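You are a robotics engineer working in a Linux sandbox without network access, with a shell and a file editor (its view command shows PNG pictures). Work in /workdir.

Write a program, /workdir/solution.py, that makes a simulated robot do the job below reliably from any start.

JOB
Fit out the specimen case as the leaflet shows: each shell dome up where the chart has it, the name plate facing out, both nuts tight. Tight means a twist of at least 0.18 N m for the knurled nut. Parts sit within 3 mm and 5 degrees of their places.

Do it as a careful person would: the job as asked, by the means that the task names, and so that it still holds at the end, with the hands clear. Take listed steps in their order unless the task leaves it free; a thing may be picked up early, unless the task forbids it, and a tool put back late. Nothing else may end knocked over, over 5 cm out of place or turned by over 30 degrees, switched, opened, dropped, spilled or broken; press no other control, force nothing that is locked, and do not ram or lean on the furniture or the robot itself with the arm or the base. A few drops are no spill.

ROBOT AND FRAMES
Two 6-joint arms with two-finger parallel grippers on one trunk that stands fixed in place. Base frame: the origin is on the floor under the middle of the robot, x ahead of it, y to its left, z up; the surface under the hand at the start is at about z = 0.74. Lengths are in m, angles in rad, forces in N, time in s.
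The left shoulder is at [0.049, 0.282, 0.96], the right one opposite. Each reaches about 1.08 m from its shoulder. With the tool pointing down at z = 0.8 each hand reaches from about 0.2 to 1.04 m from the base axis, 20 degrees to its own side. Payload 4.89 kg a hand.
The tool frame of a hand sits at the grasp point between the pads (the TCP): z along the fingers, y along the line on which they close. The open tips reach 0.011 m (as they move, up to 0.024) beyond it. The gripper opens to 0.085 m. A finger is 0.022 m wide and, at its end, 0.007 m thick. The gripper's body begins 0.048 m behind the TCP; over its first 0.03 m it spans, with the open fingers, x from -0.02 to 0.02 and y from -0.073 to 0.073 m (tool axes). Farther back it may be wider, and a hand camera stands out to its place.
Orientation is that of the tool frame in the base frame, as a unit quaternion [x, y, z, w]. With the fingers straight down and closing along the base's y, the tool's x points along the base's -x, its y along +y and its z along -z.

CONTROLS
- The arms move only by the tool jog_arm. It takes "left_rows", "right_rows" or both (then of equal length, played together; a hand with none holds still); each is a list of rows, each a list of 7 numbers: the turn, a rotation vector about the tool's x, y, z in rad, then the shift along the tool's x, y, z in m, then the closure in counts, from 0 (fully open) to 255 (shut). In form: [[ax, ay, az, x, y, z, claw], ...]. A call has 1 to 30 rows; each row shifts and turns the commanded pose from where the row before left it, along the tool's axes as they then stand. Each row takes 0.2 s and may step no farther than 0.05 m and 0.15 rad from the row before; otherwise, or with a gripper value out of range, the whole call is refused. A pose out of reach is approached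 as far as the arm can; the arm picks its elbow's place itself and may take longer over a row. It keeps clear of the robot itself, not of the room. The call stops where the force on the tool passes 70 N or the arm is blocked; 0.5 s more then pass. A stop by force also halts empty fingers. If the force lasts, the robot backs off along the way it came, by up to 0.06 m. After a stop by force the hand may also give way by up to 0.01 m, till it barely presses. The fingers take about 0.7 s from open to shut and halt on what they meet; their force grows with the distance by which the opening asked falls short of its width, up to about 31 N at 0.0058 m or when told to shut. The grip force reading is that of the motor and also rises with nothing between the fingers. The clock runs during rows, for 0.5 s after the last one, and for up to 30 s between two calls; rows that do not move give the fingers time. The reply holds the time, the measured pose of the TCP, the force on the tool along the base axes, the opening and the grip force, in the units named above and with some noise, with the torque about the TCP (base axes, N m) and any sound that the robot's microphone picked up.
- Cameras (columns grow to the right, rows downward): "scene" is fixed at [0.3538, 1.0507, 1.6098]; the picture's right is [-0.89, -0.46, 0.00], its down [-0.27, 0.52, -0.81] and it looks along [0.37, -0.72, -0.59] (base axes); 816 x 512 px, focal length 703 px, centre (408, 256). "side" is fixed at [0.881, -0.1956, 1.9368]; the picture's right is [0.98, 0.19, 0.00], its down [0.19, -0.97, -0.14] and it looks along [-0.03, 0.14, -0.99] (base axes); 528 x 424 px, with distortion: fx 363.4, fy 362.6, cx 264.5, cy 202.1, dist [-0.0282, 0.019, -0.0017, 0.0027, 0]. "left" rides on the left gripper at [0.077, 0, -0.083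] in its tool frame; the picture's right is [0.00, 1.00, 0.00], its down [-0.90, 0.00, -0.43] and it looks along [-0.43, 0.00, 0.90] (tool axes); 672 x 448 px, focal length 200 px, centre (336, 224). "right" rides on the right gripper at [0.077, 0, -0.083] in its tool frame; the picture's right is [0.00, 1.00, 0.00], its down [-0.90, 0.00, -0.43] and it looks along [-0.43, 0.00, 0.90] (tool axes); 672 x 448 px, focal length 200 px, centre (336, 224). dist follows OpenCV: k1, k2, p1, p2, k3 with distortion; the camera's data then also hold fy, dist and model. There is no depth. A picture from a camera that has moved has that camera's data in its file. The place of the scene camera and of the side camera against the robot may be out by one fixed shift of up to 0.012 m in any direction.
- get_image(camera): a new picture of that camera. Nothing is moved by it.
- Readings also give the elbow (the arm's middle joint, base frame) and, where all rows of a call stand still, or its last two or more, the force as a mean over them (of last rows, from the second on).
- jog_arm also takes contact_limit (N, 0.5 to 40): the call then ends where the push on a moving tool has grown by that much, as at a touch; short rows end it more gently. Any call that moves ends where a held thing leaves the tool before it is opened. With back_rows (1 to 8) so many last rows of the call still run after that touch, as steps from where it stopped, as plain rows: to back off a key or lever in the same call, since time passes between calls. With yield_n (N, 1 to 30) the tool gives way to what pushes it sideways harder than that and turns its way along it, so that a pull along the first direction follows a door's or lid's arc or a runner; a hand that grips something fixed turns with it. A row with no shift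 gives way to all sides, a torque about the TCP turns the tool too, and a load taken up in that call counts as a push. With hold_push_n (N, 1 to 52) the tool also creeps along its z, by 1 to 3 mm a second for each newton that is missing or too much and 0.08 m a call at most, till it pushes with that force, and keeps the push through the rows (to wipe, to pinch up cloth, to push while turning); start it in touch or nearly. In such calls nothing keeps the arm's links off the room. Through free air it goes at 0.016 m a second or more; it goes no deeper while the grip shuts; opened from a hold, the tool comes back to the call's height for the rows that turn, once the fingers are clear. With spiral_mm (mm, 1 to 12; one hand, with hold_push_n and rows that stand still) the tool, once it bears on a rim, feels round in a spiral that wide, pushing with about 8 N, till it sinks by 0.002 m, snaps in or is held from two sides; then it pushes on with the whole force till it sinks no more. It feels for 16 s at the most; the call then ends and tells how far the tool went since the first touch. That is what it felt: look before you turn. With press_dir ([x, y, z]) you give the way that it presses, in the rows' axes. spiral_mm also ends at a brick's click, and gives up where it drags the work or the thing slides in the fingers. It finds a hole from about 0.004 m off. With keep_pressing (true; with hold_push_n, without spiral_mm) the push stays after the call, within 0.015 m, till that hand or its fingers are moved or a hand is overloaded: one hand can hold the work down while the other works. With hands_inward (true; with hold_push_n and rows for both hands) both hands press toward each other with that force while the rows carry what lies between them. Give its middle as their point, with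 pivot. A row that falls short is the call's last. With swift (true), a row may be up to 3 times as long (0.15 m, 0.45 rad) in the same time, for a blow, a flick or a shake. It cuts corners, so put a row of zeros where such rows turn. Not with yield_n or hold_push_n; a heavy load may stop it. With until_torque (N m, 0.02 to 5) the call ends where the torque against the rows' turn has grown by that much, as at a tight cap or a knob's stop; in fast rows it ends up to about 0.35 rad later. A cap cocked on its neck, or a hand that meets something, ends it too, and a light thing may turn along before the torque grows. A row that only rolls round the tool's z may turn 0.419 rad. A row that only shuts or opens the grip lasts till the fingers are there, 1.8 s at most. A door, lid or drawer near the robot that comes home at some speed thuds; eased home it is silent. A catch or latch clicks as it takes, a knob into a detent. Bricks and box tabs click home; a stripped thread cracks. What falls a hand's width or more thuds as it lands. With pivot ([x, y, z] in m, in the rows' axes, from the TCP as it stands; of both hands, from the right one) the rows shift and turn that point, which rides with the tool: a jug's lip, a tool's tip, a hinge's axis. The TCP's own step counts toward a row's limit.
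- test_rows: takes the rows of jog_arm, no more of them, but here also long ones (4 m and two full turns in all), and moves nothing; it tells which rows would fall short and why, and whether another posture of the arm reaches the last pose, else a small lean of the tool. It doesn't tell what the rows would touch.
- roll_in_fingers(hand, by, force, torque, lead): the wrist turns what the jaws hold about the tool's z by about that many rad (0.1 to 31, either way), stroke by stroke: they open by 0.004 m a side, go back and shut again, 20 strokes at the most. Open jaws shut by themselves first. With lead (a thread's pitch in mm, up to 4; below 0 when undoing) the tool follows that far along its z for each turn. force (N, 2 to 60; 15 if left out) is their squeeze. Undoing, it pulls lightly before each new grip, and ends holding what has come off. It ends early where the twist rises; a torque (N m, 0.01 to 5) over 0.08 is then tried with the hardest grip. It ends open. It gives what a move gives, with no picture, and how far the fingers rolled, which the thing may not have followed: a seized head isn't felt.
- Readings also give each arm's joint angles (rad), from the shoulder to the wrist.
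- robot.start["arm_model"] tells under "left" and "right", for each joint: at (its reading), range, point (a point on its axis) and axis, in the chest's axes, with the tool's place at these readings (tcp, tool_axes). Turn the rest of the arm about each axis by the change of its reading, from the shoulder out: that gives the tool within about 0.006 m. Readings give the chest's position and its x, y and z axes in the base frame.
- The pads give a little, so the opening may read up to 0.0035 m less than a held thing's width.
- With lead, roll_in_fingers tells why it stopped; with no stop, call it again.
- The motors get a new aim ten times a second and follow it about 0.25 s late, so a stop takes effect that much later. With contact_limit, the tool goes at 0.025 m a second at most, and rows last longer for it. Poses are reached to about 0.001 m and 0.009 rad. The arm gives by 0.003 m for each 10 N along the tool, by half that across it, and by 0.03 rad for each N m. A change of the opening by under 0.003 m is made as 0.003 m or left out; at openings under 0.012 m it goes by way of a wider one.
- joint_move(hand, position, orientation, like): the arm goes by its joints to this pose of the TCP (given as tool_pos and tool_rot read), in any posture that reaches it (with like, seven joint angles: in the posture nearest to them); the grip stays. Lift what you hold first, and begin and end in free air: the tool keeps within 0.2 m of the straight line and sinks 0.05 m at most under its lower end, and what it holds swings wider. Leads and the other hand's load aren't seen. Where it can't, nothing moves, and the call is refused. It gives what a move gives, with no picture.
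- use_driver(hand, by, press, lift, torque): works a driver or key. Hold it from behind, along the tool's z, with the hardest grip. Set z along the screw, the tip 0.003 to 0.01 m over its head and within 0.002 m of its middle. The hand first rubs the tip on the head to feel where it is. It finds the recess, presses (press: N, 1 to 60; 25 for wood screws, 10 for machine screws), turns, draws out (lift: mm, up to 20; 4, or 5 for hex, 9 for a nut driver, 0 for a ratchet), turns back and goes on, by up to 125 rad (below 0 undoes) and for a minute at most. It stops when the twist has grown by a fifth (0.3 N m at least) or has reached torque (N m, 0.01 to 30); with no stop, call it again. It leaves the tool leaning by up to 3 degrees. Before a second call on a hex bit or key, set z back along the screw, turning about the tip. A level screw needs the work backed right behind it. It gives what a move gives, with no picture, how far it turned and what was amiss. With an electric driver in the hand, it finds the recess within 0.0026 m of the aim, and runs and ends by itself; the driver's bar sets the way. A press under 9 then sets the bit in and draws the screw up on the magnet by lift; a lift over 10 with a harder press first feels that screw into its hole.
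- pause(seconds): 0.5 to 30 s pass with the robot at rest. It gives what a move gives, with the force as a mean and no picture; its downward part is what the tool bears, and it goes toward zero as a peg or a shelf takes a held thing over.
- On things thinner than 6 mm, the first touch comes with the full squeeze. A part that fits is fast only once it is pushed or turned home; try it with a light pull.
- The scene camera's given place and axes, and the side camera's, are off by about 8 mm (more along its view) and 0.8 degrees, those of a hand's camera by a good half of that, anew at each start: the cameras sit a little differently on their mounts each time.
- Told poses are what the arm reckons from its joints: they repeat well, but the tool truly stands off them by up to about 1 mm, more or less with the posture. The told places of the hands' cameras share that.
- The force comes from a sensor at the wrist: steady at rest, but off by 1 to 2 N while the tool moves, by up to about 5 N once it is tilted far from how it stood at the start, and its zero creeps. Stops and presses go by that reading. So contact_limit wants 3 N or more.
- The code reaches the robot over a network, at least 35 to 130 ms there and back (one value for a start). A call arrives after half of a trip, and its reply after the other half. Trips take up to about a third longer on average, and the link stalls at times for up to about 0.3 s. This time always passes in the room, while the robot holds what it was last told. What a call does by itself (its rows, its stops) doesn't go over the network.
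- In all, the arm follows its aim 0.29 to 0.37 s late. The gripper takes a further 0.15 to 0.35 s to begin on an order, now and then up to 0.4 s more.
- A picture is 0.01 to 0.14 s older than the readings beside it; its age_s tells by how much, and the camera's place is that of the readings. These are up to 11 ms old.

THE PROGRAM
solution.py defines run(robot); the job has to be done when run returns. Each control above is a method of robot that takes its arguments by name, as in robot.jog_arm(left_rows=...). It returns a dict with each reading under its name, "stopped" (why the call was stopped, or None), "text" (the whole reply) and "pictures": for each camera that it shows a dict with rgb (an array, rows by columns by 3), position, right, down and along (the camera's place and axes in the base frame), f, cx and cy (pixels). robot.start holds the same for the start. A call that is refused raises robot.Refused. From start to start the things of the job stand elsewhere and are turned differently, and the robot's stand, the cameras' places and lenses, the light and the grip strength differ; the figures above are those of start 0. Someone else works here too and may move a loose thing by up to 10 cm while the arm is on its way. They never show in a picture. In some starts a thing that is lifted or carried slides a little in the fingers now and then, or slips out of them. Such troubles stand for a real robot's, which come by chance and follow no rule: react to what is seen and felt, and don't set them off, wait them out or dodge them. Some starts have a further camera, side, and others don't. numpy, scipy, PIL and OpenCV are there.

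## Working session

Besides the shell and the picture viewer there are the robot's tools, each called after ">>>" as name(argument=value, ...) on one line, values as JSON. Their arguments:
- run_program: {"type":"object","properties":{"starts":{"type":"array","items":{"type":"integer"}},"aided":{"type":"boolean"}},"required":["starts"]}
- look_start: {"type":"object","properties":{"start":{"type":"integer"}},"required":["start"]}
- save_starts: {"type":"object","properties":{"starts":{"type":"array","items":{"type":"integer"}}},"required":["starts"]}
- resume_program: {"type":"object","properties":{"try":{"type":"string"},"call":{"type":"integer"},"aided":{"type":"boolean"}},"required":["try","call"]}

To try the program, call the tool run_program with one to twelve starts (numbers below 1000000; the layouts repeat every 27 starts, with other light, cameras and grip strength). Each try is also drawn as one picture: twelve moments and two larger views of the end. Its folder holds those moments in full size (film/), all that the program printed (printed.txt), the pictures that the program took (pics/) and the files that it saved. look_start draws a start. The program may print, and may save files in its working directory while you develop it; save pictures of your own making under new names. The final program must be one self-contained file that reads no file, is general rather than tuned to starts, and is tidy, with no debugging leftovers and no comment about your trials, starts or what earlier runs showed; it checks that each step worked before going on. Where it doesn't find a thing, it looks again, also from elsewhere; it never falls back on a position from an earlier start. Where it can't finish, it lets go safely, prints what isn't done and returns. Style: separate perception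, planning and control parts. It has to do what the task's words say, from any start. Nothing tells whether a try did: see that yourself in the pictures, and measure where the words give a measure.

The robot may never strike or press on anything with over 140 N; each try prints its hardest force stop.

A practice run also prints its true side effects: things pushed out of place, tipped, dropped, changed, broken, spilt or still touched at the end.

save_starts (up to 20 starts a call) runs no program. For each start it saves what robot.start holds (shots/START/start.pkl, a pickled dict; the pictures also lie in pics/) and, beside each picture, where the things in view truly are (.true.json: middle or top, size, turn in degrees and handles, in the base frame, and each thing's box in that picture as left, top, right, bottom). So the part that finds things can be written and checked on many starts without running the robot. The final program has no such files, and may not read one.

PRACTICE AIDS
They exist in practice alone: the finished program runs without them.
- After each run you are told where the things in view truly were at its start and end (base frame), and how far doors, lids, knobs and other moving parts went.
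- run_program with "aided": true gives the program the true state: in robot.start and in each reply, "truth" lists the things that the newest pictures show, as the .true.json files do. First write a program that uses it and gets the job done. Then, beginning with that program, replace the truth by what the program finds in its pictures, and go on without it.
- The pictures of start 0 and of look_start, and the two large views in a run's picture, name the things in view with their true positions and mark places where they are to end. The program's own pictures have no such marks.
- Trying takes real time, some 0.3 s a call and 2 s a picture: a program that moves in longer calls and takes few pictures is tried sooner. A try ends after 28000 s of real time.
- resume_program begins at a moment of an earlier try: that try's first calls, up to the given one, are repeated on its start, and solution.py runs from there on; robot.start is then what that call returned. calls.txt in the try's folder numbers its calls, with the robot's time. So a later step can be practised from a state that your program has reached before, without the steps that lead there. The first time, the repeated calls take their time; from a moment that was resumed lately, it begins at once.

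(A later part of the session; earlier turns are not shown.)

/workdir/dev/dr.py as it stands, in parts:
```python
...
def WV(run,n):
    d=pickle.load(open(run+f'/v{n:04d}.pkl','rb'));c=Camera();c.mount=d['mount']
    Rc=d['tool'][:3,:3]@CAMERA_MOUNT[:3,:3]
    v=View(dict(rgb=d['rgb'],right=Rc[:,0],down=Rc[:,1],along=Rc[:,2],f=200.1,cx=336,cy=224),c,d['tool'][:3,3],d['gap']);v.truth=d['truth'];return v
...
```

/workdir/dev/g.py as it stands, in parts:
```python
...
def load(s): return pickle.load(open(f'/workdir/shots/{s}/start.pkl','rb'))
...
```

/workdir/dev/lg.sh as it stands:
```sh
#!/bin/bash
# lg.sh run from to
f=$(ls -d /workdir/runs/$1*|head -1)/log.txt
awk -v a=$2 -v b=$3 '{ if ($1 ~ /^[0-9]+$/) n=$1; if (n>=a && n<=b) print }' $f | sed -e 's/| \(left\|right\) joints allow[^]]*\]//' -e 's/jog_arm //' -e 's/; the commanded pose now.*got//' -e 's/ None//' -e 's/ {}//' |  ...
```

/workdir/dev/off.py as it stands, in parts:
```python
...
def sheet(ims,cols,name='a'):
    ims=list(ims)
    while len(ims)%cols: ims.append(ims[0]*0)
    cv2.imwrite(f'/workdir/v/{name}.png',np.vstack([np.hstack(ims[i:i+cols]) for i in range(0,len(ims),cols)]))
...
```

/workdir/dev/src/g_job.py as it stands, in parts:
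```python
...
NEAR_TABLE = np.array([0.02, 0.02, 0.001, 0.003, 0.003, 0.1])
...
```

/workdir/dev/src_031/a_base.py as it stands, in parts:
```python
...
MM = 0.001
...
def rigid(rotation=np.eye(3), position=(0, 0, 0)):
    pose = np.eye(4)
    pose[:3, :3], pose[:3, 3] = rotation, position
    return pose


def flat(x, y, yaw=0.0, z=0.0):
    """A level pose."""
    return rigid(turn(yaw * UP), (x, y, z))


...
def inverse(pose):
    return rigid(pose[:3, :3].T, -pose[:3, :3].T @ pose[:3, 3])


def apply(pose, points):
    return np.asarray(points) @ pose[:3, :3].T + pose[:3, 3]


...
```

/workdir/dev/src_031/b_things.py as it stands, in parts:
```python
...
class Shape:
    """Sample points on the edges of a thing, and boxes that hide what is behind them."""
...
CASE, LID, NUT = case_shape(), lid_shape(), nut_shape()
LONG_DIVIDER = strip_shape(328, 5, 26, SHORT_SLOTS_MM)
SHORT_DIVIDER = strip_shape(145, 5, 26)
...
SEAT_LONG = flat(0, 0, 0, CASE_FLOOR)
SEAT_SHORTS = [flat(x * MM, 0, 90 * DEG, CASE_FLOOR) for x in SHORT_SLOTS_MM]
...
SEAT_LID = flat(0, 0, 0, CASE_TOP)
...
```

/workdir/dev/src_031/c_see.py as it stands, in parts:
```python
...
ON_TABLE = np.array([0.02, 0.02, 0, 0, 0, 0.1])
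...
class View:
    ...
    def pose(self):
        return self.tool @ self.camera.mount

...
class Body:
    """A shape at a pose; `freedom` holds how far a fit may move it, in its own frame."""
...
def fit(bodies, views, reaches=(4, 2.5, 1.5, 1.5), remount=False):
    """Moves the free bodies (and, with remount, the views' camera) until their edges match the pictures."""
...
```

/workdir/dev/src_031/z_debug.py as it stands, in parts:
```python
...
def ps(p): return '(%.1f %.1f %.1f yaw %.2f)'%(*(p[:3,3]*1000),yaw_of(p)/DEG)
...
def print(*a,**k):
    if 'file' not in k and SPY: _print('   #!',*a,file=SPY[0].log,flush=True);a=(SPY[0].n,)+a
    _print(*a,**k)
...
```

```bash
cd /workdir/dev; ./lg.sh 032_start114 474 502 200 | sed 's/\] \[[^]]*\] F/] F/'; sed -n 1,94p src/b_things.py
```

```text
474 right 1 t 1142.4 [0.7302, 0.0527, 0.8344] F [-0.2, 0.0, -0.9] M [0.0, -0.06, 0.0] gap 0.0143 0.1 
475 right 8 {'contact_limit': 3} t 1144.4 [0.7311, 0.0533, 0.8223] F [-0.5, 0.3, 0.1] M [-0.08, -0.14, 0.0] gap 0.0143 0.0 stopped in row 7 (right hand): the force on the tool
476 right 1 t 1145.4 [0.7311, 0.0532, 0.852] F [0.1, 0.3, -1.1] M [-0.09, -0.01, 0.02] gap 0.0143 0.1 
   # proud 0.47 True
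   # DONE first nut
477 right 21 t 1151.1 [0.9452, -0.6412, 0.8239] F [-0.6, 0.1, -0.2] M [-0.05, -0.12, 0.0] gap 0.0847 0.1 
478 get_image right
   # sight second nut 0.02 (866.6 -640.7 740.0 yaw 0.00) 1.29 in case (-512.1 -169.0 -0.0 yaw -87.12) 
479 right 5 t 1153.0 [0.8669, -0.64, 0.7937] F [-0.4, -0.2, -0.1] M [0.02, -0.08, 0.04] gap 0.0376 0.0 
480 right 14 {'contact_limit': 3} t 1156.5 [0.867, -0.6401, 0.7629] F [0.2, 0.4, 0.5] M [-0.06, -0.02, 0.02] gap 0.0376 0.2 stopped in row 14 (right hand): the force on the 
   # down width 26.00 opening 38.00 room 6.00 high 0.60 yaw -0.00
481 right 1 t 1157.4 [0.867, -0.64, 0.7644] F [-0.6, 0.1, -0.1] M [-0.03, -0.12, 0.01] gap 0.0376 0.1 
482 right 1 t 1158.8 [0.867, -0.64, 0.7645] F [-0.5, 0.2, -0.2] M [-0.04, -0.11, 0.02] gap 0.026 23.7 
   # gap 26.00
483 right 23 t 1164.1 [0.7145, -0.2944, 0.8272] F [0.1, 0.3, -1.0] M [-0.07, -0.04, 0.0] gap 0.026 24.1 
484 right 1 {'contact_limit': 8} t 1165.0 [0.7145, -0.2942, 0.8238] F [-0.2, 0.5, -0.2] M [-0.12, -0.05, 0.0] gap 0.026 23.7 
485 get_image right
   # refit lid 0 (722.2 -122.9 778.7 yaw -92.63) 0.74 163 moved 2.51
486 right 1 t 1166.1 [0.7135, -0.2961, 0.8238] F [0.1, 0.0, -0.9] M [-0.03, 0.0, -0.01] gap 0.026 23.5 
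487 right 16 {'contact_limit': 3} t 1168.6 [0.7139, -0.2958, 0.8179] F [-0.5, 0.5, 0.2] M [-0.02, -0.15, 0.01] gap 0.026 23.7 stopped in row 10 (right hand): the force on 
   # nut (0.2 0.7 11.0 yaw -87.37)
488 right 28 t 1175.0 [0.7123, -0.2961, 0.8183] F [0.3, 0.4, -1.0] M [-0.06, 0.0, 0.01] gap 0.026 24.7 
489 right 13 t 1178.3 [0.7142, -0.2961, 0.818] F [1.2, 1.1, 1.8] M [0.01, -0.14, 0.01] gap 0.026 23.8 
490 right 10 {'contact_limit': 3} t 1179.5 [0.7141, -0.2957, 0.8178] F [0.3, 0.4, 0.6] M [0.03, -0.09, 0.01] gap 0.026 23.9 stopped in row 3 (right hand): the force on the
   # nut (0.3 0.5 10.9 yaw -87.37)
491 right 28 t 1185.8 [0.7112, -0.2961, 0.8184] F [0.3, 0.1, -0.6] M [-0.02, 0.01, -0.01] gap 0.026 23.2 
492 right 13 t 1189.2 [0.7148, -0.2959, 0.8172] F [1.7, 1.1, 2.4] M [-0.05, -0.15, 0.01] gap 0.026 23.7 
493 right 10 {'contact_limit': 3} t 1190.5 [0.7149, -0.2958, 0.8171] F [1.4, 1.3, 0.1] M [-0.05, -0.11, 0.01] gap 0.026 24.1 stopped in row 4 (right hand): the force on th
   # nut (0.3 -0.3 10.2 yaw -87.37)
494 right 28 t 1196.8 [0.7115, -0.2961, 0.8183] F [0.0, 1.1, 2.2] M [0.03, -0.11, 0.0] gap 0.026 24.0 
495 right 13 t 1200.2 [0.7159, -0.2973, 0.8185] F [2.8, -2.0, 6.6] M [-0.02, -0.07, -0.01] gap 0.026 23.6 
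496 right 10 {'contact_limit': 3} t 1201.4 [0.7144, -0.2967, 0.818] F [0.0, 0.1, 0.1] M [0.0, -0.05, -0.01] gap 0.026 24.0 stopped in row 3 (right hand): the force on the 
   # nut (-0.7 0.2 11.1 yaw -87.26)
497 right 6 t 1203.4 [0.6794, -0.3694, 0.8292] F [0.2, -0.2, -0.6] M [0.01, 0.01, 0.0] gap 0.026 24.2 
498 right 11 {'contact_limit': 8} t 1206.3 [0.6796, -0.3693, 0.7779] F [0.3, 0.1, -0.7] M [-0.04, 0.02, 0.01] gap 0.026 23.9 
499 right 7 {'contact_limit': 3} t 1208.4 [0.6797, -0.3693, 0.7644] F [-0.1, 0.0, 0.3] M [-0.02, -0.07, 0.0] gap 0.026 23.7 stopped in row 7 (right hand): the force on the
   # put 3.96 26.00
500 right 1 t 1209.8 [0.6796, -0.3693, 0.7644] F [-0.1, 0.1, -0.6] M [-0.04, -0.06, 0.01] gap 0.0297 0.0 
501 right 4 t 1211.3 [0.6794, -0.3693, 0.7991] F [0.1, -0.3, -0.5] M [0.04, -0.03, -0.01] gap 0.0297 0.1 
   #! second nut: a nut didn't go onto its stud
502 left 1 t 1212.3 [0.5606, 0.5002, 0.9809] F [-0.4, -0.3, 0.1] M [0.04, -0.09, 0.01] gap 0.0847 0.1 
# ======================================================================================
# The things of the job. Each has its frame in the middle of its underside, x along it.
# ======================================================================================


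@dataclass(eq=False)
class Shape:
    """Sample points on the edges of a thing, and boxes that hide what is behind them."""
    points: np.ndarray
    tangents: np.ndarray
    boxes: np.ndarray


def line(start, end, spacing=5.0):
    start, end = np.array(start, float), np.array(end, float)
    length = np.linalg.norm(end - start)
    count = max(2, round(length / spacing))
    share = (np.arange(count)[:, None] + 0.5) / count
    return start + share * (end - start), np.tile((end - start) / length, (count, 1))


def ring(centre, radius, count):
    angle = np.arange(count) * 2 * np.pi / count
    cos, sin = np.cos(angle), np.sin(angle)
    return np.array(centre) + radius * np.c_[cos, sin, 0 * cos], np.c_[-sin, cos, 0 * cos]


def shape_from_mm(edges, boxes=()):
    return Shape(np.vstack([e[0] for e in edges]) * MM, np.vstack([e[1] for e in edges]),
                 np.array(boxes, float).reshape(-1, 2, 3) * MM)


def case_shape():
    """The front, which bears the holder of the name plate, is at -y."""
    edges = []
    for s in (1, -1):
        edges += [line((-184, s * 79.5, 38), (184, s * 79.5, 38), 7),
                  line((s * 184, -79.5, 38), (s * 184, 79.5, 38), 6)]
        for z in (38, 8):
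            edges += [line((x - 26, s * 68.5, z), (x + 26, s * 68.5, z), 8) for x in range(-130, 131, 65)]
            edges += [line((s * 160, y - 28, z), (s * 160, y + 28, z), 7) for y in (-35, 35)]
        for x in SHORT_SLOTS_MM:
            edges.append(line((x - 2, s * 73, 38), (x + 2, s * 73, 38)))
            for side in (x - 3, x + 3):
                edges += [line((side, s * 69.5, 38), (side, s * 72, 38)),
                          line((side, s * 68.5, 35), (side, s * 68.5, 11), 8)]
        edges.append(line((s * 164.5, -2, 38), (s * 164.5, 2, 38)))
        for side in (-3, 3):
            edges += [line((s * 161, side, 38), (s * 163.5, side, 38)),
                      line((s * 160, side, 35), (s * 160, side, 11), 8)]
    walls = [((-184, 68.5, 0), (184, 79.5, 38)), ((-184, -79.5, 0), (184, -68.5, 38)),
             ((160, -79.5, 0), (184, 79.5, 38)), ((-184, -79.5, 0), (-160, 79.5, 38))]
    return shape_from_mm(edges, walls)


def lid_shape():
    edges = [ring((0, 0, 24.5), 11, 24)]
    for s in (1, -1):
        edges += [line((-181.5, s * y, 7.9), (181.5, s * y, 7.9), 8) for y in (67.5, 77.5)]
        edges += [line((x, s * 68.5, 7.9), (x, s * 76.5, 7.9), 2) for x in (-181.5, 181.5)]
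        edges += [ring((s * 174, 0, 4.4), 7.8, 24), ring((s * 174, 0, 4.4), 3.5, 12)]
    rails = [((-181.5, 67.5, 0), (181.5, 77.5, 7.9)), ((-181.5, -77.5, 0), (181.5, -67.5, 7.9))]
    return shape_from_mm(edges, rails)


def strip_shape(length, thickness, height, notches=()):
    """A divider or the name plate, standing on its edge; its top face is what is looked for."""
    half, side = length / 2, thickness / 2
    ends = [-half] + [x + d for x in notches for d in (-3, 3)] + [half]
    edges = [line((x, -side + 0.8, height), (x, side - 0.8, height), 0.6) for x in ends]
    edges += [line((x, -side + 0.8, 0), (x, side - 0.8, 0), 1.2) for x in (-half, half)]
    for start, end in zip(ends[::2], ends[1::2]):
        edges += [line((start + 1, y, height), (end - 1, y, height), 3) for y in (-side, side)]
    return shape_from_mm(edges, [((-half, -side, 0), (half, side, height))])


def nut_shape():
    return shape_from_mm([ring((0, 0, 15.5), 11.7, 32), ring((0, 0, 15.5), 3, 16)])


SHORT_SLOTS_MM = (-97.5, -32.5, 32.5, 97.5)
CASE, LID, NUT = case_shape(), lid_shape(), nut_shape()
LONG_DIVIDER = strip_shape(328, 5, 26, SHORT_SLOTS_MM)
SHORT_DIVIDER = strip_shape(145, 5, 26)
PLATE = strip_shape(60, 4, 28)

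CELL_HALF = np.array([30, 33]) * MM
CASE_FLOOR, CASE_TOP, STUD_TOP = 8 * MM, 38 * MM, 54 * MM
GLASS_TOP, RACK_TOP, KNOB_MIDDLE = 4 * MM, 8 * MM, np.array([0, 0, 17 * MM])
DIVIDER_HEIGHT, PLATE_HEIGHT, NUT_HEIGHT = 26 * MM, 28 * MM, 15.5 * MM

# How the parts stand in their rack, whose x runs along the long divider. The plate's text faces its -y.
RACK_LONG = flat(0, 0, 0, 8 * MM)
RACK_SHORTS = [flat(x * MM, -106 * MM, -90 * DEG, 8 * MM) for x in (-6.5, 35.5, 77.5, 119.5)]
```

```bash
cd /workdir/dev; cat src/c_see.py | sed -n 1,250p
```

```text
# ======================================================================================
# Perception
# ======================================================================================

CAMERA_AXES = np.array([[0, 1, 0], [-0.9026, 0, -0.4304], [-0.4304, 0, 0.9026]]).T
CAMERA_MOUNT = rigid(Rotation.from_matrix(CAMERA_AXES).as_matrix(), (0.0769, 0, -0.0832))

FINGER_HALF_WIDTH = 11 * MM

# Standard deviations that tell a fit what may change: three shifts, then three turns.
ON_TABLE = np.array([0.02, 0.02, 0, 0, 0, 0.1])
MOUNT_ERROR = np.array([0.005, 0.005, 0.005, 0.012, 0.012, 0.012])


def tip_reach(gap):
    """How far the fingertips stand beyond the TCP at an opening."""
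    return np.interp(gap / MM, (0, 18, 28, 45, 65, 85), (23.7, 24.1, 23.3, 21.7, 17.4, 10.5)) * MM


class Camera:
    """A hand camera: its pose in the tool frame, which calibration corrects."""

    def __init__(self):
        self.mount = CAMERA_MOUNT.copy()


class View:
    """One picture of a hand camera, with the pose of the tool that took it."""

    def __init__(self, picture, camera, tcp, gap):
        axes = Rotation.from_matrix(np.array([picture[k] for k in ("right", "down", "along")]).T)
        self.tool = rigid(axes.as_matrix() @ CAMERA_MOUNT[:3, :3].T, tcp)
        self.camera = camera
        self.rgb = np.asarray(picture["rgb"], np.float32)
        self.focal, self.centre = picture["f"], np.array([picture["cx"], picture["cy"]])
        self.clear = self._clear_of_gripper(gap)

    @property
    def pose(self):
        return self.tool @ self.camera.mount

    def project(self, points, pose=None):
        local = apply(inverse(self.pose if pose is None else pose), points)
        return local[..., :2] / np.maximum(local[..., 2:], 1e-3) * self.focal + self.centre

    def sees(self, pixels):
        size = np.array(self.clear.shape[::-1]) - 1
        column, row = np.moveaxis(np.clip(np.round(pixels), 0, size).astype(int), -1, 0)
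        return self.clear[row, column]

    def sample(self, pixels, image=None):
        pixels = np.clip(pixels, -9, 9999).astype(np.float32)
        return cv2.remap(self.rgb if image is None else image, pixels[..., 0], pixels[..., 1],
                         cv2.INTER_CUBIC, borderMode=cv2.BORDER_REPLICATE)

    def _clear_of_gripper(self, gap):
        """The pixels that show the room: the gripper is what is black and joins the lower border."""
        dark = cv2.blur(self.rgb.max(axis=2), (3, 3)) < 48
        tip_row = self.project((FINGER_HALF_WIDTH, 0, tip_reach(gap)), self.camera.mount)[1]
        dark[:int(tip_row)] = False
        labels, _ = ndimage.label(ndimage.binary_opening(dark, np.ones((3, 3))))
        hidden = np.isin(labels, labels[-3][labels[-3] > 0]).astype(np.uint8)
        for side in (1, -1):
            corners = [(x, side * (gap / 2 + y), tip_reach(gap) - z)
                       for x in (-0.0115, 0.0115) for y in (-0.001, 0.009) for z in (0, 0.045)]
            outline = cv2.convexHull(self.project(corners, self.camera.mount).astype(np.int32))
            cv2.fillConvexPoly(hidden, outline, 1)
        clear = cv2.dilate(hidden, np.ones((9, 9))) == 0
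        clear[:4], clear[-4:], clear[:, :4], clear[:, -4:] = False, False, False, False
        return clear

    def table_colour(self):
        """The commonest colour on the table, as logarithms."""
        grid = Grid((0.62, -0.62), (1.02, 0.62), 8 * MM)
        pixels = self.project(grid.points(TABLE))
        colours = np.log(np.maximum(self.sample(pixels)[self.sees(pixels)], 0) + 8)
        colour = np.median(colours, axis=0)
        for _ in range(3):
            tint = colours - colour
            off = np.ptp(tint, axis=1) + 0.3 * abs(tint.mean(axis=1))
            colour = np.median(colours[off <= np.quantile(off, 0.4)], axis=0)
        return colour


class Grid:
    """A level raster: rows run along y and columns along x."""

    def __init__(self, low, high, step):
        self.low, self.step = np.array(low, float), step
        self.xs, self.ys = (np.arange(a, b, step) for a, b in zip(low, high))

    @classmethod
    def around(cls, pose, half, step):
        return cls(pose[:2, 3] - half, pose[:2, 3] + half + step / 2, step)

    def points(self, z):
        x, y = np.meshgrid(self.xs, self.ys)
        return np.dstack([x, y, np.full_like(x, z)])

    def place(self, row, column):
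        return self.low + self.step * np.array([column, row])


def top_down(view, grid, z):
    """The picture laid on a level plane: colours as logarithms against the table's, and where it is valid."""
    pixels = view.project(grid.points(z))
    colours = np.log(np.maximum(view.sample(pixels), 0) + 8) - view.table_colour()
    return colours.astype(np.float32), view.sees(pixels)


def redness(colours):
    return colours[..., 0] - colours[..., 1]


def yellowness(colours):
    return (colours[..., 0] + colours[..., 1]) / 2 - colours[..., 2]


def edge_field(colours, valid):
    """Edges as complex numbers: twice their direction as the angle, and a strength that saturates."""
    smooth = cv2.GaussianBlur(colours, (0, 0), 0.7)
    slope = cv2.Sobel(smooth, -1, 1, 0) + 1j * cv2.Sobel(smooth, -1, 0, 1)
    doubled = -(slope ** 2).sum(axis=2)
    return doubled / (abs(doubled) + 0.25) * ndimage.binary_erosion(valid, iterations=2)


# ---- Finding things roughly: a pattern of edges and colour is slid over the top-down picture.


@dataclass
class Pattern:
    height: float
    edges: list
    tint: object
    tinted: list
    plain: list
    tint_weight: float = 0.5


def box_points(x0, x1, y0, y1):
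    x, y = np.meshgrid(np.arange(x0, x1 + 0.1, 2.0), np.arange(y0, y1 + 0.1, 2.0))
    return np.c_[x.ravel(), y.ravel()] * MM


def top_edges(shape, pose, height):
    points = apply(pose, shape.points)
    on_top = (abs(points[:, 2] - height) < 4 * MM) & (abs(shape.tangents[:, 2]) < 0.5)
    return np.c_[points[on_top, :2], (shape.tangents @ pose[:3, :3].T)[on_top, :2]]


CASE_PATTERN = Pattern(
    CASE_TOP, [top_edges(CASE, np.eye(4), CASE_TOP)], redness,
    [box_points(-182, 182, y, y + 8) for y in (-78, 70)] + [box_points(x, x + 20, -70, 70) for x in (-182, 162)],
    [box_points(-120, 120, -30, 30)])
LID_PATTERN = Pattern(
    8 * MM, [top_edges(LID, np.eye(4), 8 * MM)], redness,
    [box_points(-180, 180, y, y + 6) for y in (-75.5, 69.5)],
    [box_points(-180, 180, y, y + 4) for y in (-88, -61, 57, 84)]
    + [box_points(x, x + 20, y, y + 6) for x in (-206, 186) for y in (-75.5, 69.5)])
RACK_PATTERN = Pattern(
    34 * MM, [top_edges(LONG_DIVIDER, RACK_LONG, 34 * MM)]
    + [top_edges(SHORT_DIVIDER, pose, 34 * MM) for pose in RACK_SHORTS], yellowness,
    [box_points(-160, 160, -2, 2), box_points(-70, 110, -150, -20)],
    [box_points(-170, -130, -170, -50), box_points(-100, 130, -240, -205)])


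def stamp(points, weights, yaw, step):
    """Weighted points, turned by the yaw, as a kernel."""
    cells = points @ turn(yaw * UP)[:2, :2].T / step
    half = int(abs(cells).max()) + 3
    kernel = np.zeros((2 * half + 1, 2 * half + 1), np.float32)
    column, row = (np.round(cells).astype(int) + half).T
    np.add.at(kernel, (row, column), weights)
    return cv2.GaussianBlur(kernel, (0, 0), 0.8)


def slide_pattern(pattern, views, grid, yaws, blank=(), ground=TABLE):
    """The pose in which the pattern matches best, and how well (about 1 for a clear match)."""
    edges, tint, count = 0, 0, 1e-6
    for view in views:
        colours, valid = top_down(view, grid, ground + pattern.height)
        points = grid.points(ground + pattern.height).reshape(-1, 3)
        valid &= ~hidden_behind(points, view.pose[:3, 3], blank, -3 * MM).reshape(valid.shape)
        edges = edges + edge_field(colours, valid)
        tint = tint + np.clip(pattern.tint(colours) / 0.3, 0, 1) * valid
        count = count + valid
    layers = [(layer / count).astype(np.float32) for layer in (edges.real, edges.imag, tint)]
    outline, tinted, plain = (np.vstack(part) for part in (pattern.edges, pattern.tinted, pattern.plain))
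    patches = np.vstack([tinted, plain])
    signs = np.r_[np.full(len(tinted), 1 / len(tinted)), np.full(len(plain), -1 / len(plain))]
    best = (-np.inf, None)
    for yaw in yaws:
        doubled = 2 * (np.arctan2(outline[:, 3], outline[:, 2]) + yaw)
        kernels = [stamp(outline[:, :2], part(doubled) / len(outline), yaw, grid.step) for part in (np.cos, np.sin)]
        kernels.append(stamp(patches, pattern.tint_weight * signs, yaw, grid.step))
        score = sum(cv2.filter2D(layer, -1, kernel, borderType=cv2.BORDER_CONSTANT)
                    for layer, kernel in zip(layers, kernels))
        cell = np.unravel_index(score.argmax(), score.shape)
        if score[cell] > best[0]:
            best = (float(score[cell]), flat(*grid.place(*cell), yaw, ground))
    return best[1], best[0]


def find_pattern(pattern, views, yaw, blank=()):
    """Searches the whole table for a thing that is turned by about that yaw."""
    table = Grid((0.5, -0.8), (1.15, 0.6), 4 * MM)
    pose, _ = slide_pattern(pattern, views, table, yaw + np.arange(-36, 37, 2) * DEG, blank)
    near = Grid.around(pose, 0.27, 1.5 * MM)
    return slide_pattern(pattern, views, near, yaw_of(pose) + np.arange(-2, 2.1, 0.5) * DEG, blank)


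# ---- Finding things exactly: their edges are fitted to the edges in the pictures.


@dataclass(eq=False)
class Body:
    """A shape at a pose; `freedom` holds how far a fit may move it, in its own frame."""
    shape: Shape
    pose: np.ndarray
    freedom: np.ndarray = field(default_factory=lambda: np.zeros(6))
    support: float = 0.0
    seen: int = 0


def hidden_behind(points, eye, bodies, inset=0.4 * MM):
    hidden = np.zeros(len(points), bool)
    for body in bodies:
        local = apply(inverse(body.pose), points)
        ray = apply(inverse(body.pose), eye) - local + 1e-12
        for low, high in body.shape.boxes:
            first, second = (low + inset - local) / ray, (high - inset - local) / ray
            enter, leave = np.minimum(first, second).max(axis=1), np.maximum(first, second).min(axis=1)
            hidden |= (enter < leave) & (leave > 0) & (enter < 1)
    return hidden


def measure_edges(view, body, bodies, reach):
    """For each visible edge point: its index, the edge found across it, the normal and a weight."""
    points = apply(body.pose, body.shape.points)
    pixels = view.project(points)
    along = view.project(points + body.shape.tangents @ body.pose[:3, :3].T * 1e-4) - pixels
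    along /= np.linalg.norm(along, axis=1, keepdims=True) + 1e-12
    index = np.flatnonzero(view.sees(pixels) & ~hidden_behind(points, view.pose[:3, 3], bodies))
    if not len(index):
        return index, np.zeros((0, 2)), np.zeros((0, 2)), np.zeros(0)
    pixels, along = pixels[index], along[index]
    normal = np.c_[-along[:, 1], along[:, 0]]
    offsets = np.arange(-reach - 1, reach + 1.01, 0.25)
    profile = sum(view.sample(pixels[:, None] + offsets[:, None] * normal[:, None] + k * along[:, None])
                  for k in (-1, 0, 1)) / 3
```

```bash
cd /workdir/dev; cat src/c_see.py | sed -n 250,402p; cat > nv.py <<'E'
from off import *
import re
def nutviews(run):
    n=0;on=False;out=[];last=None
    for l in open(run+'/log.txt'):
        if l[0].isdigit(): n=int(l.split()[0])
        on=on or 'DONE lid' in l
        if on and '# refit lid 0 ' in l: out.append(n)
    return out
if __name__=='__main__':
    from dr import WV
    run=glob.glob('/workdir/runs/032_start114')[0];ns=nutviews(run);print(ns)
    ims=[]
    for n in (ns[0],ns[1]):
        v=WV(run,n);ims.append(cv2.resize(np.ascontiguousarray(v.rgb[40:400,86:586,::-1].astype(np.uint8)[::-1,::-1]),None,fx=1.8,fy=1.8,interpolation=cv2.INTER_CUBIC))
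    sheet(ims,2)
E
python3 nv.py
```

```text
                  for k in (-1, 0, 1)) / 3
    change = profile[:, 6:] - profile[:, :-6]
    strength, offsets = np.linalg.norm(change, axis=2), offsets[4:-4]
    before, middle, after = strength[:, :-2], strength[:, 1:-1], strength[:, 2:]
    merit = np.sqrt(middle) * (middle >= before) * (middle > after) * np.exp(-0.5 * (offsets / reach) ** 2)
    pick = (np.arange(len(index)), merit.argmax(axis=1))
    before, middle, after = before[pick], middle[pick], after[pick]
    offset = offsets[pick[1]] + 0.125 * (before - after) / np.minimum(before - 2 * middle + after, -1e-6)
    weight = np.clip(middle / 50, 0, 1) * (middle > 8) * (merit[pick] > 0)
    brighter = np.where(change[:, 1:-1][pick].sum(axis=1) > 0, 1, -1)
    return index, pixels + np.clip(offset, -reach, reach)[:, None] * normal, normal * brighter[:, None], weight


def solve_robustly(misfit, weights, size, scale):
    """Gauss-Newton with a Cauchy loss; the unknowns are scaled so that each has a prior of 0 +- 1."""
    unknowns = np.zeros(size)
    for _ in range(2):
        errors = misfit(unknowns)
        slopes = np.column_stack([(misfit(unknowns + 1e-3 * unit) - errors) / 1e-3 for unit in np.eye(size)])
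        step = np.zeros(size)
        for _ in range(8):
            trust = weights / (1 + ((errors + slopes @ step) / scale) ** 2) / 0.5 ** 2
            step = -np.linalg.solve(slopes.T * trust @ slopes + np.eye(size), slopes.T * trust @ errors + unknowns)
        unknowns = unknowns + step
    return unknowns


def fit(bodies, views, reaches=(4, 2.5, 1.5, 1.5), remount=False):
    """Moves the free bodies (and, with remount, the views' camera) until their edges match the pictures."""
    free = [body for body in bodies if body.freedom.any()]
    scales = np.concatenate([body.freedom for body in free] + [MOUNT_ERROR * remount, [0.2]])
    used = np.flatnonzero(scales)

    def unpack(unknowns):
        steps = np.zeros(len(scales))
        steps[used] = unknowns * scales[used]
        poses = [body.pose @ nudge(steps[6 * k:6 * k + 6]) for k, body in enumerate(free)]
        return poses, nudge(steps[-7:-1]), steps[-1]

    for reach in reaches:
        found = [(k, view, *measure_edges(view, body, bodies, reach)) for k, body in enumerate(free) for view in views]

        def misfits(unknowns):
            poses, correction, bloom = unpack(unknowns)
            return [((view.project(apply(poses[k], free[k].shape.points[index]), view.pose @ correction) - edge)
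                     * normal).sum(axis=1) + bloom for k, view, index, edge, normal, _ in found]

        weights = np.concatenate([entry[-1] for entry in found])
        unknowns = solve_robustly(lambda u: np.concatenate(misfits(u)), weights, len(used), reach / 4)
        errors = misfits(unknowns)
        poses, correction, _ = unpack(unknowns)
        for k, body in enumerate(free):
            matched = np.concatenate([(abs(error) < 0.7) & (entry[-1] > 0)
                                      for error, entry in zip(errors, found) if entry[0] == k])
            body.pose, body.seen, body.support = poses[k], len(matched), matched.sum() / max(len(matched), 1)
        if remount:
            views[0].camera.mount = views[0].camera.mount @ correction


def stepped(poses, steps, centre=np.zeros(3)):
    """Poses after steps (three shifts, three turns), each made about that centre in the pose's own frame."""
    moves = np.tile(np.eye(4), (len(steps), 1, 1))
    moves[:, :3, :3] = Rotation.from_rotvec(steps[:, 3:]).as_matrix()
    moves[:, :3, 3] = centre + steps[:, :3] - moves[:, :3, :3] @ centre
    return poses @ moves


def edge_merits(shape, poses, view, edges, blur, power):
    """For each pose, how well the shape follows edges that are given as their directions to that power."""
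    edges = cv2.GaussianBlur(np.dstack([edges.real, edges.imag]).astype(np.float32), (0, 0), blur)
    points, tangents, merits = shape.points.T.astype(np.float32), shape.tangents.T.astype(np.float32), []
    for local in np.array_split((inverse(view.pose) @ poses).astype(np.float32), len(poses) // 5000 + 1):
        x, y, z = np.moveaxis(local[:, :3, :3] @ points + local[:, :3, 3:], 1, 0)
        dx, dy, dz = np.moveaxis(local[:, :3, :3] @ tangents, 1, 0)
        found = view.sample(np.dstack([x / z, y / z]) * view.focal + view.centre, edges)
        along = dx * z - x * dz + 1j * (dy * z - y * dz)
        merits.append(((found[..., 0] - 1j * found[..., 1]) * (along / (abs(along) + 1e-9)) ** power).real.mean(axis=1))
    return np.concatenate(merits)


def hunt(body, view, steps, centre):
    """Fits a body that may have slid: the likeliest of the steps, about that centre in its own frame, are tried."""
    poses, trials = stepped(body.pose, steps, centre), [Body(body.shape, body.pose, body.freedom)]
    merit = edge_merits(body.shape, poses, view, edge_field(np.log(view.rgb + 8), view.clear), 1.2, 2)
    pixels = view.project(body.shape.points @ poses[:, :3, :3].transpose(0, 2, 1) + poses[:, None, :3, 3])
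    for _ in range(8):
        best = merit.argmax()
        trials.append(Body(body.shape, poses[best], body.freedom))
        merit[np.median(abs(pixels - pixels[best]).sum(axis=2), axis=1) < 2] = -np.inf
    for trial in trials:
        fit([trial], [view], (4, 2.5, 1.5, 1.5))
    best = max(trials, key=lambda trial: trial.support)
    body.pose, body.support, body.seen = best.pose, best.support, best.seen


def steps_within(spans, counts):
    """All steps on a raster: three shifts and three turns, each to either side by its span."""
    axes = [np.linspace(-span, span, count) if count > 1 else [0] for span, count in zip(spans, counts)]
    return np.stack(np.meshgrid(*axes), axis=-1).reshape(-1, 6)


def end_shift(view, strip, start, limit):
    """How far along its length a strip lies from its pose, by where its top face, lit or shaded, should start."""
    top, step = strip.shape.boxes[0, 1, 2], 0.1 * MM
    along = np.arange(-limit - 30 * step, limit + 60 * step, step)
    points = np.stack([np.c_[start + along, np.full((len(along), 2), (y, top))] for y in (-MM, 0, MM)])
    colours = view.sample(view.project(apply(strip.pose, points))).mean(axis=0)
    for k in range(len(along) - 60, 30, -1):
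        face, near = colours[k + 25:k + 55].mean(axis=0), colours[k - 10:k + 25]
        shade = np.clip(near @ face / (face @ face), 0.8, 1.1)
        foreign = np.linalg.norm(near - shade[:, None] * face, axis=1)
        if foreign[10] > 0.08 * np.linalg.norm(face):
            return along[k - 10 + np.flatnonzero(foreign > foreign.max() / 2)[-1]]
    return None


def case_in_one_view(view, rough):
    """The case as a camera that is not calibrated shows it, or None."""
    near, yaws = Grid.around(rough, 0.25, 2 * MM), yaw_of(rough) + np.arange(-3, 3.1, 1) * DEG
    best = None
    for lift in (0, -5, 5, -10, 10):
        pose, _ = slide_pattern(CASE_PATTERN, [view], near, yaws, ground=TABLE + lift * MM)
        case = Body(CASE, pose, np.array([0.01, 0.01, 0.005, 0.015, 0.015, 0.03]))
        fit([case], [view], (5, 4, 3, 2, 1.5))
        if distance(case.pose, rough) < 0.05 and case.support > (best.support if best else 0.78):
            best = case
        if best and best.support > 0.85:
            break
    return best


def calibrate(views, rough):
    """Corrects the views' camera against the case, whose rough pose is given. Returns the fitted case."""
    camera, case, targets = views[0].camera, Body(CASE, rough, ON_TABLE), {}

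    def misfit(unknowns):
        pose, mount = rough @ nudge(unknowns[:6] * ON_TABLE), CAMERA_MOUNT @ nudge(unknowns[6:] * MOUNT_ERROR)
        return np.concatenate([(view.project(apply(pose, points), view.tool @ mount) - pixels).ravel()
                               for view, (points, pixels) in targets.items()])

    for view in views + views:
        alone = view not in targets and case_in_one_view(view, case.pose)
        if alone:
            pixels = view.project(apply(alone.pose, CASE.points))
            targets[view] = CASE.points[view.sees(pixels)], pixels[view.sees(pixels)]
            unknowns = solve_robustly(misfit, 0.01, 12, 3.0)
            case.pose = rough @ nudge(unknowns[:6] * ON_TABLE)
            camera.mount = CAMERA_MOUNT @ nudge(unknowns[6:] * MOUNT_ERROR)
    if targets:
        fit([case], views, (3, 2, 1.5, 1.5), remount=True)
    return case


[463, 485, 512, 539, 566, 593, 617]
```

View /workdir/v/a.png

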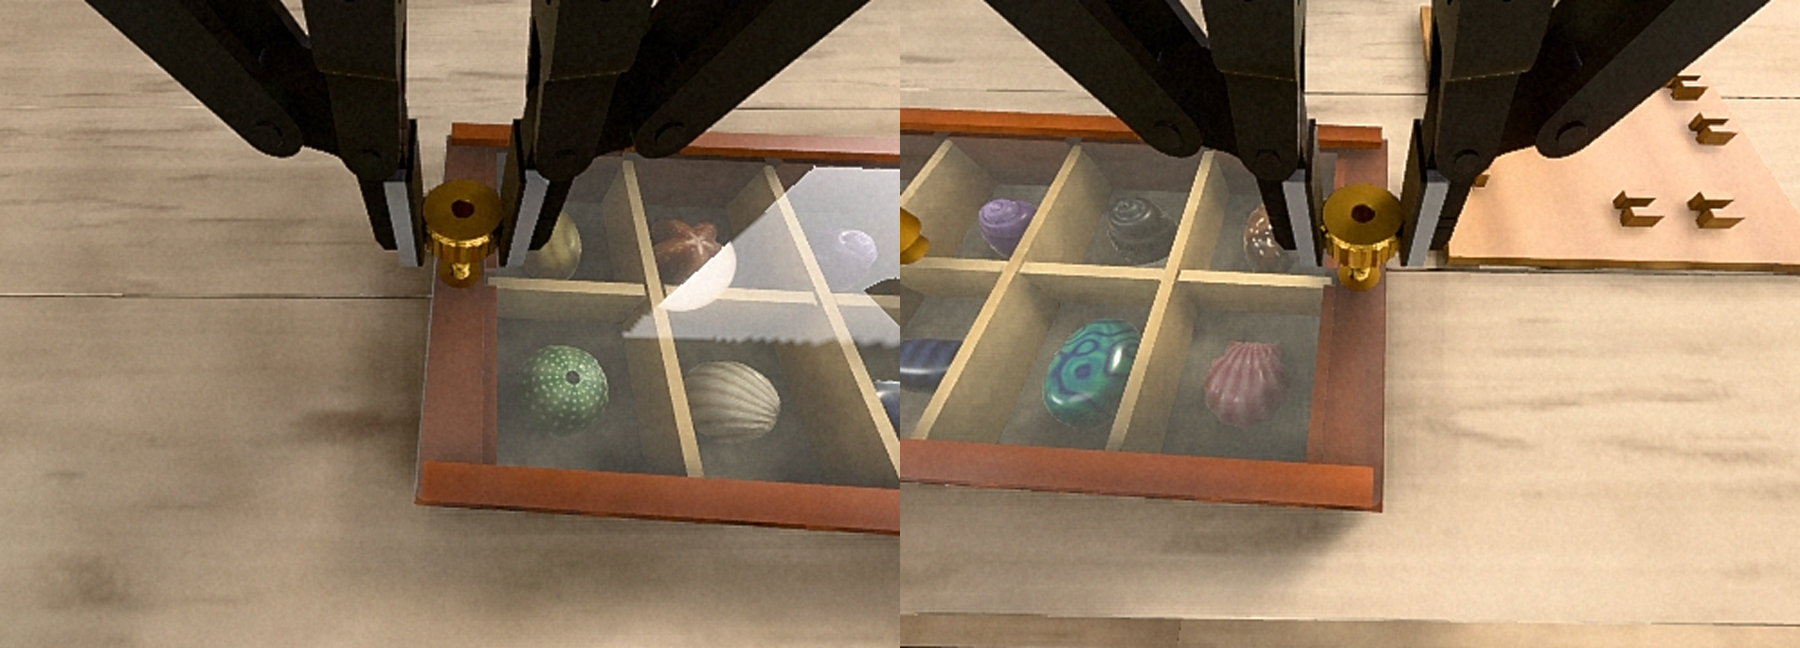

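```bash
cd /workdir/dev; cat > nv2.py <<'E'
from nv import *
from dr import WV
def joined(*parts):
    return Shape(np.vstack([apply(p,s.points) for s,p in parts]),np.vstack([s.tangents@p[:3,:3].T for s,p in parts]),
      np.vstack([np.sort(apply(p,s.boxes),axis=1) for s,p in parts]))
SHUT=joined((CASE,np.eye(4)),(LID,SEAT_LID),(LONG_DIVIDER,SEAT_LONG),*((SHORT_DIVIDER,s) for s in SEAT_SHORTS))
for run in sorted(glob.glob('/workdir/runs/032*')):
    if run[-3:] in('116','119'): continue
    d=pickle.load(open(run+'/state_lid.pkl','rb'))[1];c0=d['case'][2];lid0=d['lid'][2]
    print(run[-3:],'before',ps(c0))
    for n in nutviews(run)[:4]:
        v=WV(run,n);o=[]
        for sh,p0,fr in ((LID,lid0,NEAR_TABLE),(SHUT,c0,NEAR_TABLE),(SHUT,c0,ON_TABLE)):
            b=Body(sh,p0,fr);fit([b],[v],(6,4,2.5,1.5,1.5))
            P=b.pose@inverse(p0)@c0
            end=apply(P,[(.174*np.sign((inverse(c0)@v.tool)[0,3]),0,.054)])[0]-apply(c0,[(.174*np.sign((inverse(c0)@v.tool)[0,3]),0,.054)])[0]
            o.append('%s %.2f %d'%(np.round(end/MM,1),b.support,b.seen))
        nut=Body(NUT,rigid(position=apply(v.tool,(0,0,0)))@flat(0,0,0,-.0243),np.array([.002,.002,.001,0,0,0]));p0=nut.pose;fit([nut],[v],(3,2,1.5))
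        print('  ',n,' | '.join(o),'nut',np.round((nut.pose-p0)[:3,3]/MM,1),'%.2f'%nut.support)
E
python3 nv2.py
```

```text
108 before (697.1 -36.2 740.0 yaw -89.88)
   737 [-0.7 -0.4 -0. ] 0.82 164 | [-0.7 -0.4  0.2] 0.84 725 | [-0.7 -0.3  0. ] 0.84 725 nut [ 1.5 -0.1  0.5] 0.91
   756 [-0.4  0.5  0.1] 0.80 152 | [-0.2  0.   0.7] 0.84 655 | [-0.1  0.1  0. ] 0.82 655 nut [ 0.6  0.4 -0.5] 0.93
   771 [-1.9 -1.4 -0.9] 0.80 233 | [-0.9 -0.7 -0.6] 0.84 1055 | [-1.  -0.6 -0. ] 0.84 1052 nut [ 1.3 -1.5  0.2] 0.12
109 before (720.5 -155.8 740.0 yaw -89.35)
   597 [ 0.1 -0.1  0.2] 0.84 167 | [ 0.1 -0.7  1. ] 0.76 737 | [ 0.6 -0.9  0. ] 0.75 735 nut [ 0.2  0.4 -0.7] 0.84
   619 [-0.7 -2.   1.1] 0.77 162 | [ 0.3 -0.3 -0.1] 0.82 699 | [ 0.2 -0.3  0. ] 0.82 701 nut [ 0.8 -0.1  1.4] 0.94
   646 [-0.5 -2.2  0.8] 0.77 162 | [ 0.3 -0.4 -0.2] 0.82 688 | [ 0.2 -0.4  0. ] 0.81 691 nut [ 0.5 -0.2  0.5] 0.90
   664 [-1.8 -2.4 -0.5] 0.84 244 | [-0.7 -2.8 -0.2] 0.84 1069 | [-0.8 -2.7 -0. ] 0.82 1069 nut [-0.2  0.1  0.3] 0.19
110 before (719.5 44.0 740.0 yaw -89.74)
   456 [0.1 0.2 1. ] 0.80 167 | [ 0.  -1.4  0.6] 0.85 723 | [ 0.1 -1.9  0. ] 0.83 724 nut [1.  0.3 1.2] 0.84
   486 [0.5 0.3 0.1] 0.79 157 | [ 0.4 -0.3  0.5] 0.83 669 | [ 0.5 -0.2  0. ] 0.84 672 nut [ 1.3  0.  -1.1] 1.00
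   505 [ 0.6 -0.8 -1. ] 0.76 242 | [ 1.1 -0.3  0.2] 0.82 1063 | [ 1.  -0.4  0. ] 0.81 1063 nut [0.1 1.  0.1] 0.08
111 before (712.9 -7.1 740.0 yaw -87.02)
   466 [ 0.8  0.  -0.8] 0.77 162 | [ 0.7 -0.3  0.2] 0.84 701 | [ 0.8  0.1 -0. ] 0.81 699 nut [ 0.8  0.  -0.5] 0.91
   488 [-0.4  1.1  0.3] 0.87 165 | [-0.5  0.9  0.2] 0.88 723 | [-0.5  1.  -0. ] 0.88 723 nut [-0.8 -0.   0.3] 0.87
   500 [-1.9  0.9 -0.9] 0.84 256 | [-1.6  1.  -0.6] 0.90 1076 | [-1.6  1.1 -0. ] 0.87 1076 nut [-0.3  0.   0.4] 0.33
112 before (709.4 -51.9 740.0 yaw -86.23)
   473 [-0.5  2.7  1.1] 0.77 179 | [-0.3  0.1  0.7] 0.84 786 | [-0.  -0.1  0. ] 0.83 787 nut [ 1.3  0.5 -0.1] 0.80
   501 [-0.5 -0.1  0.8] 0.80 169 | [-0.4  1.7  0.5] 0.90 748 | [-0.4  1.8  0. ] 0.90 751 nut [ 0.4  0.2 -0.4] 1.00
   516 [-1.3  3.7 -0.2] 0.84 288 | [-1.1  3.6 -0.1] 0.89 1110 | [-1.1  3.7 -0. ] 0.89 1110 nut [-1.1  0.4 -0.8] 0.15
114 before (723.3 -119.8 740.0 yaw 87.11)
   463 [ 0.2 -0.9 -0.1] 0.83 145 | [ 0.4 -0.9  0.2] 0.82 633 | [ 0.4 -0.9  0. ] 0.82 634 nut [ 0.  -0.1  1.4] 0.71
   485 [ 0.2 -0.3 -0. ] 0.84 161 | [ 0.2 -1.1 -0.2] 0.87 722 | [ 0.2 -1.   0. ] 0.86 725 nut [ 0.3  0.1 -0.4] 0.84
   512 [-1.3 -0.3  1.4] 0.74 163 | [-0.  -1.1 -0. ] 0.85 720 | [ 0.  -0.9 -0. ] 0.81 721 nut [ 0.7 -0.2 -0.2] 0.91
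   539 [-1.4 -1.2  1.5] 0.73 162 | [ 0.1 -1.9 -0.1] 0.87 722 | [-0.  -1.8  0. ] 0.86 722 nut [ 1.  -0.2 -0.5] 0.84
115 before (712.2 -42.9 740.0 yaw -86.56)
   623 [ 0.9  0.9 -0. ] 0.80 169 | [0.6 1.1 0.1] 0.76 743 | [0.5 0.9 0. ] 0.78 743 nut [ 1.4  0.2 -1.1] 1.00
   648 [-0.2  0.1 -0.4] 0.74 167 | [-0.4  2.4  0.4] 0.85 712 | [-0.3  2.6  0. ] 0.82 714 nut [ 1.   0.  -0.2] 0.84
   663 [-0.2  0.6 -0.7] 0.80 266 | [-0.2  1.4 -0.1] 0.83 1087 | [-0.2  1.4  0. ] 0.81 1086 nut [ 0.8 -0.6  0.2] 0.25
117 before (715.8 -63.3 740.0 yaw -88.33)
   747 [ 0.6 -0.1  2.8] 0.78 161 | [ 0.6 -0.3 -0.3] 0.65 719 | [ 0.8 -0.3 -0. ] 0.63 720 nut [ 1.4 -0.1 -1.5] 1.00
   769 [ 0.8  0.6 -0.8] 0.81 158 | [0.3 0.3 0. ] 0.74 672 | [ 0.4  0.4 -0. ] 0.75 672 nut [ 2.1 -0.1 -2.1] 0.97
   796 [ 1.2 -1.5 -0.8] 0.60 156 | [0.3 0.2 0.3] 0.74 656 | [0.5 0.5 0. ] 0.72 657 nut [ 1.7  0.  -2.1] 0.90
   823 [ 1.   0.9 -0.6] 0.86 153 | [0.4 0.4 0.4] 0.73 656 | [0.6 0.7 0. ] 0.72 655 nut [ 1.9 -0.  -2.1] 0.94
118 before (717.4 72.6 740.0 yaw -87.88)
   757 [0.7 0.2 0.1] 0.84 167 | [ 0.5 -0.2  0.8] 0.81 728 | [ 0.8 -0.3 -0. ] 0.78 728 nut [ 1.5 -0.1  0.5] 0.79
   780 [0.7 0.2 0.4] 0.84 158 | [ 0.5 -0.1  0.7] 0.88 689 | [0.6 0.2 0. ] 0.84 689 nut [ 1.3  0.  -0.3] 0.84
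   798 [ 0.3 -0.1 -1.2] 0.84 219 | [ 0.5  0.1 -0.3] 0.88 1040 | [ 0.4  0.1 -0. ] 0.87 1040 nut [ 0.1 -0.1 -0. ] 0.17
120 before (723.3 -52.7 740.0 yaw -91.85)
   575 [ 0.1 -1.4  0. ] 0.83 162 | [-0.  -0.9  0.6] 0.73 716 | [ 0.2 -1.  -0. ] 0.71 717 nut [ 1.2 -0.2 -1.5] 0.94
   600 [ 0.5 -1.2  0.2] 0.78 157 | [ 0.5 -2.   0.9] 0.87 687 | [ 0.6 -1.5  0. ] 0.81 689 nut [ 0.7 -0.2 -1.1] 0.94
   618 [ 0.7 -0.8  0.1] 0.81 232 | [ 0.7 -0.4  0.1] 0.88 1054 | [ 0.7 -0.4 -0. ] 0.88 1053 nut [ 0.3 -0.6  0.1] 0.19
```

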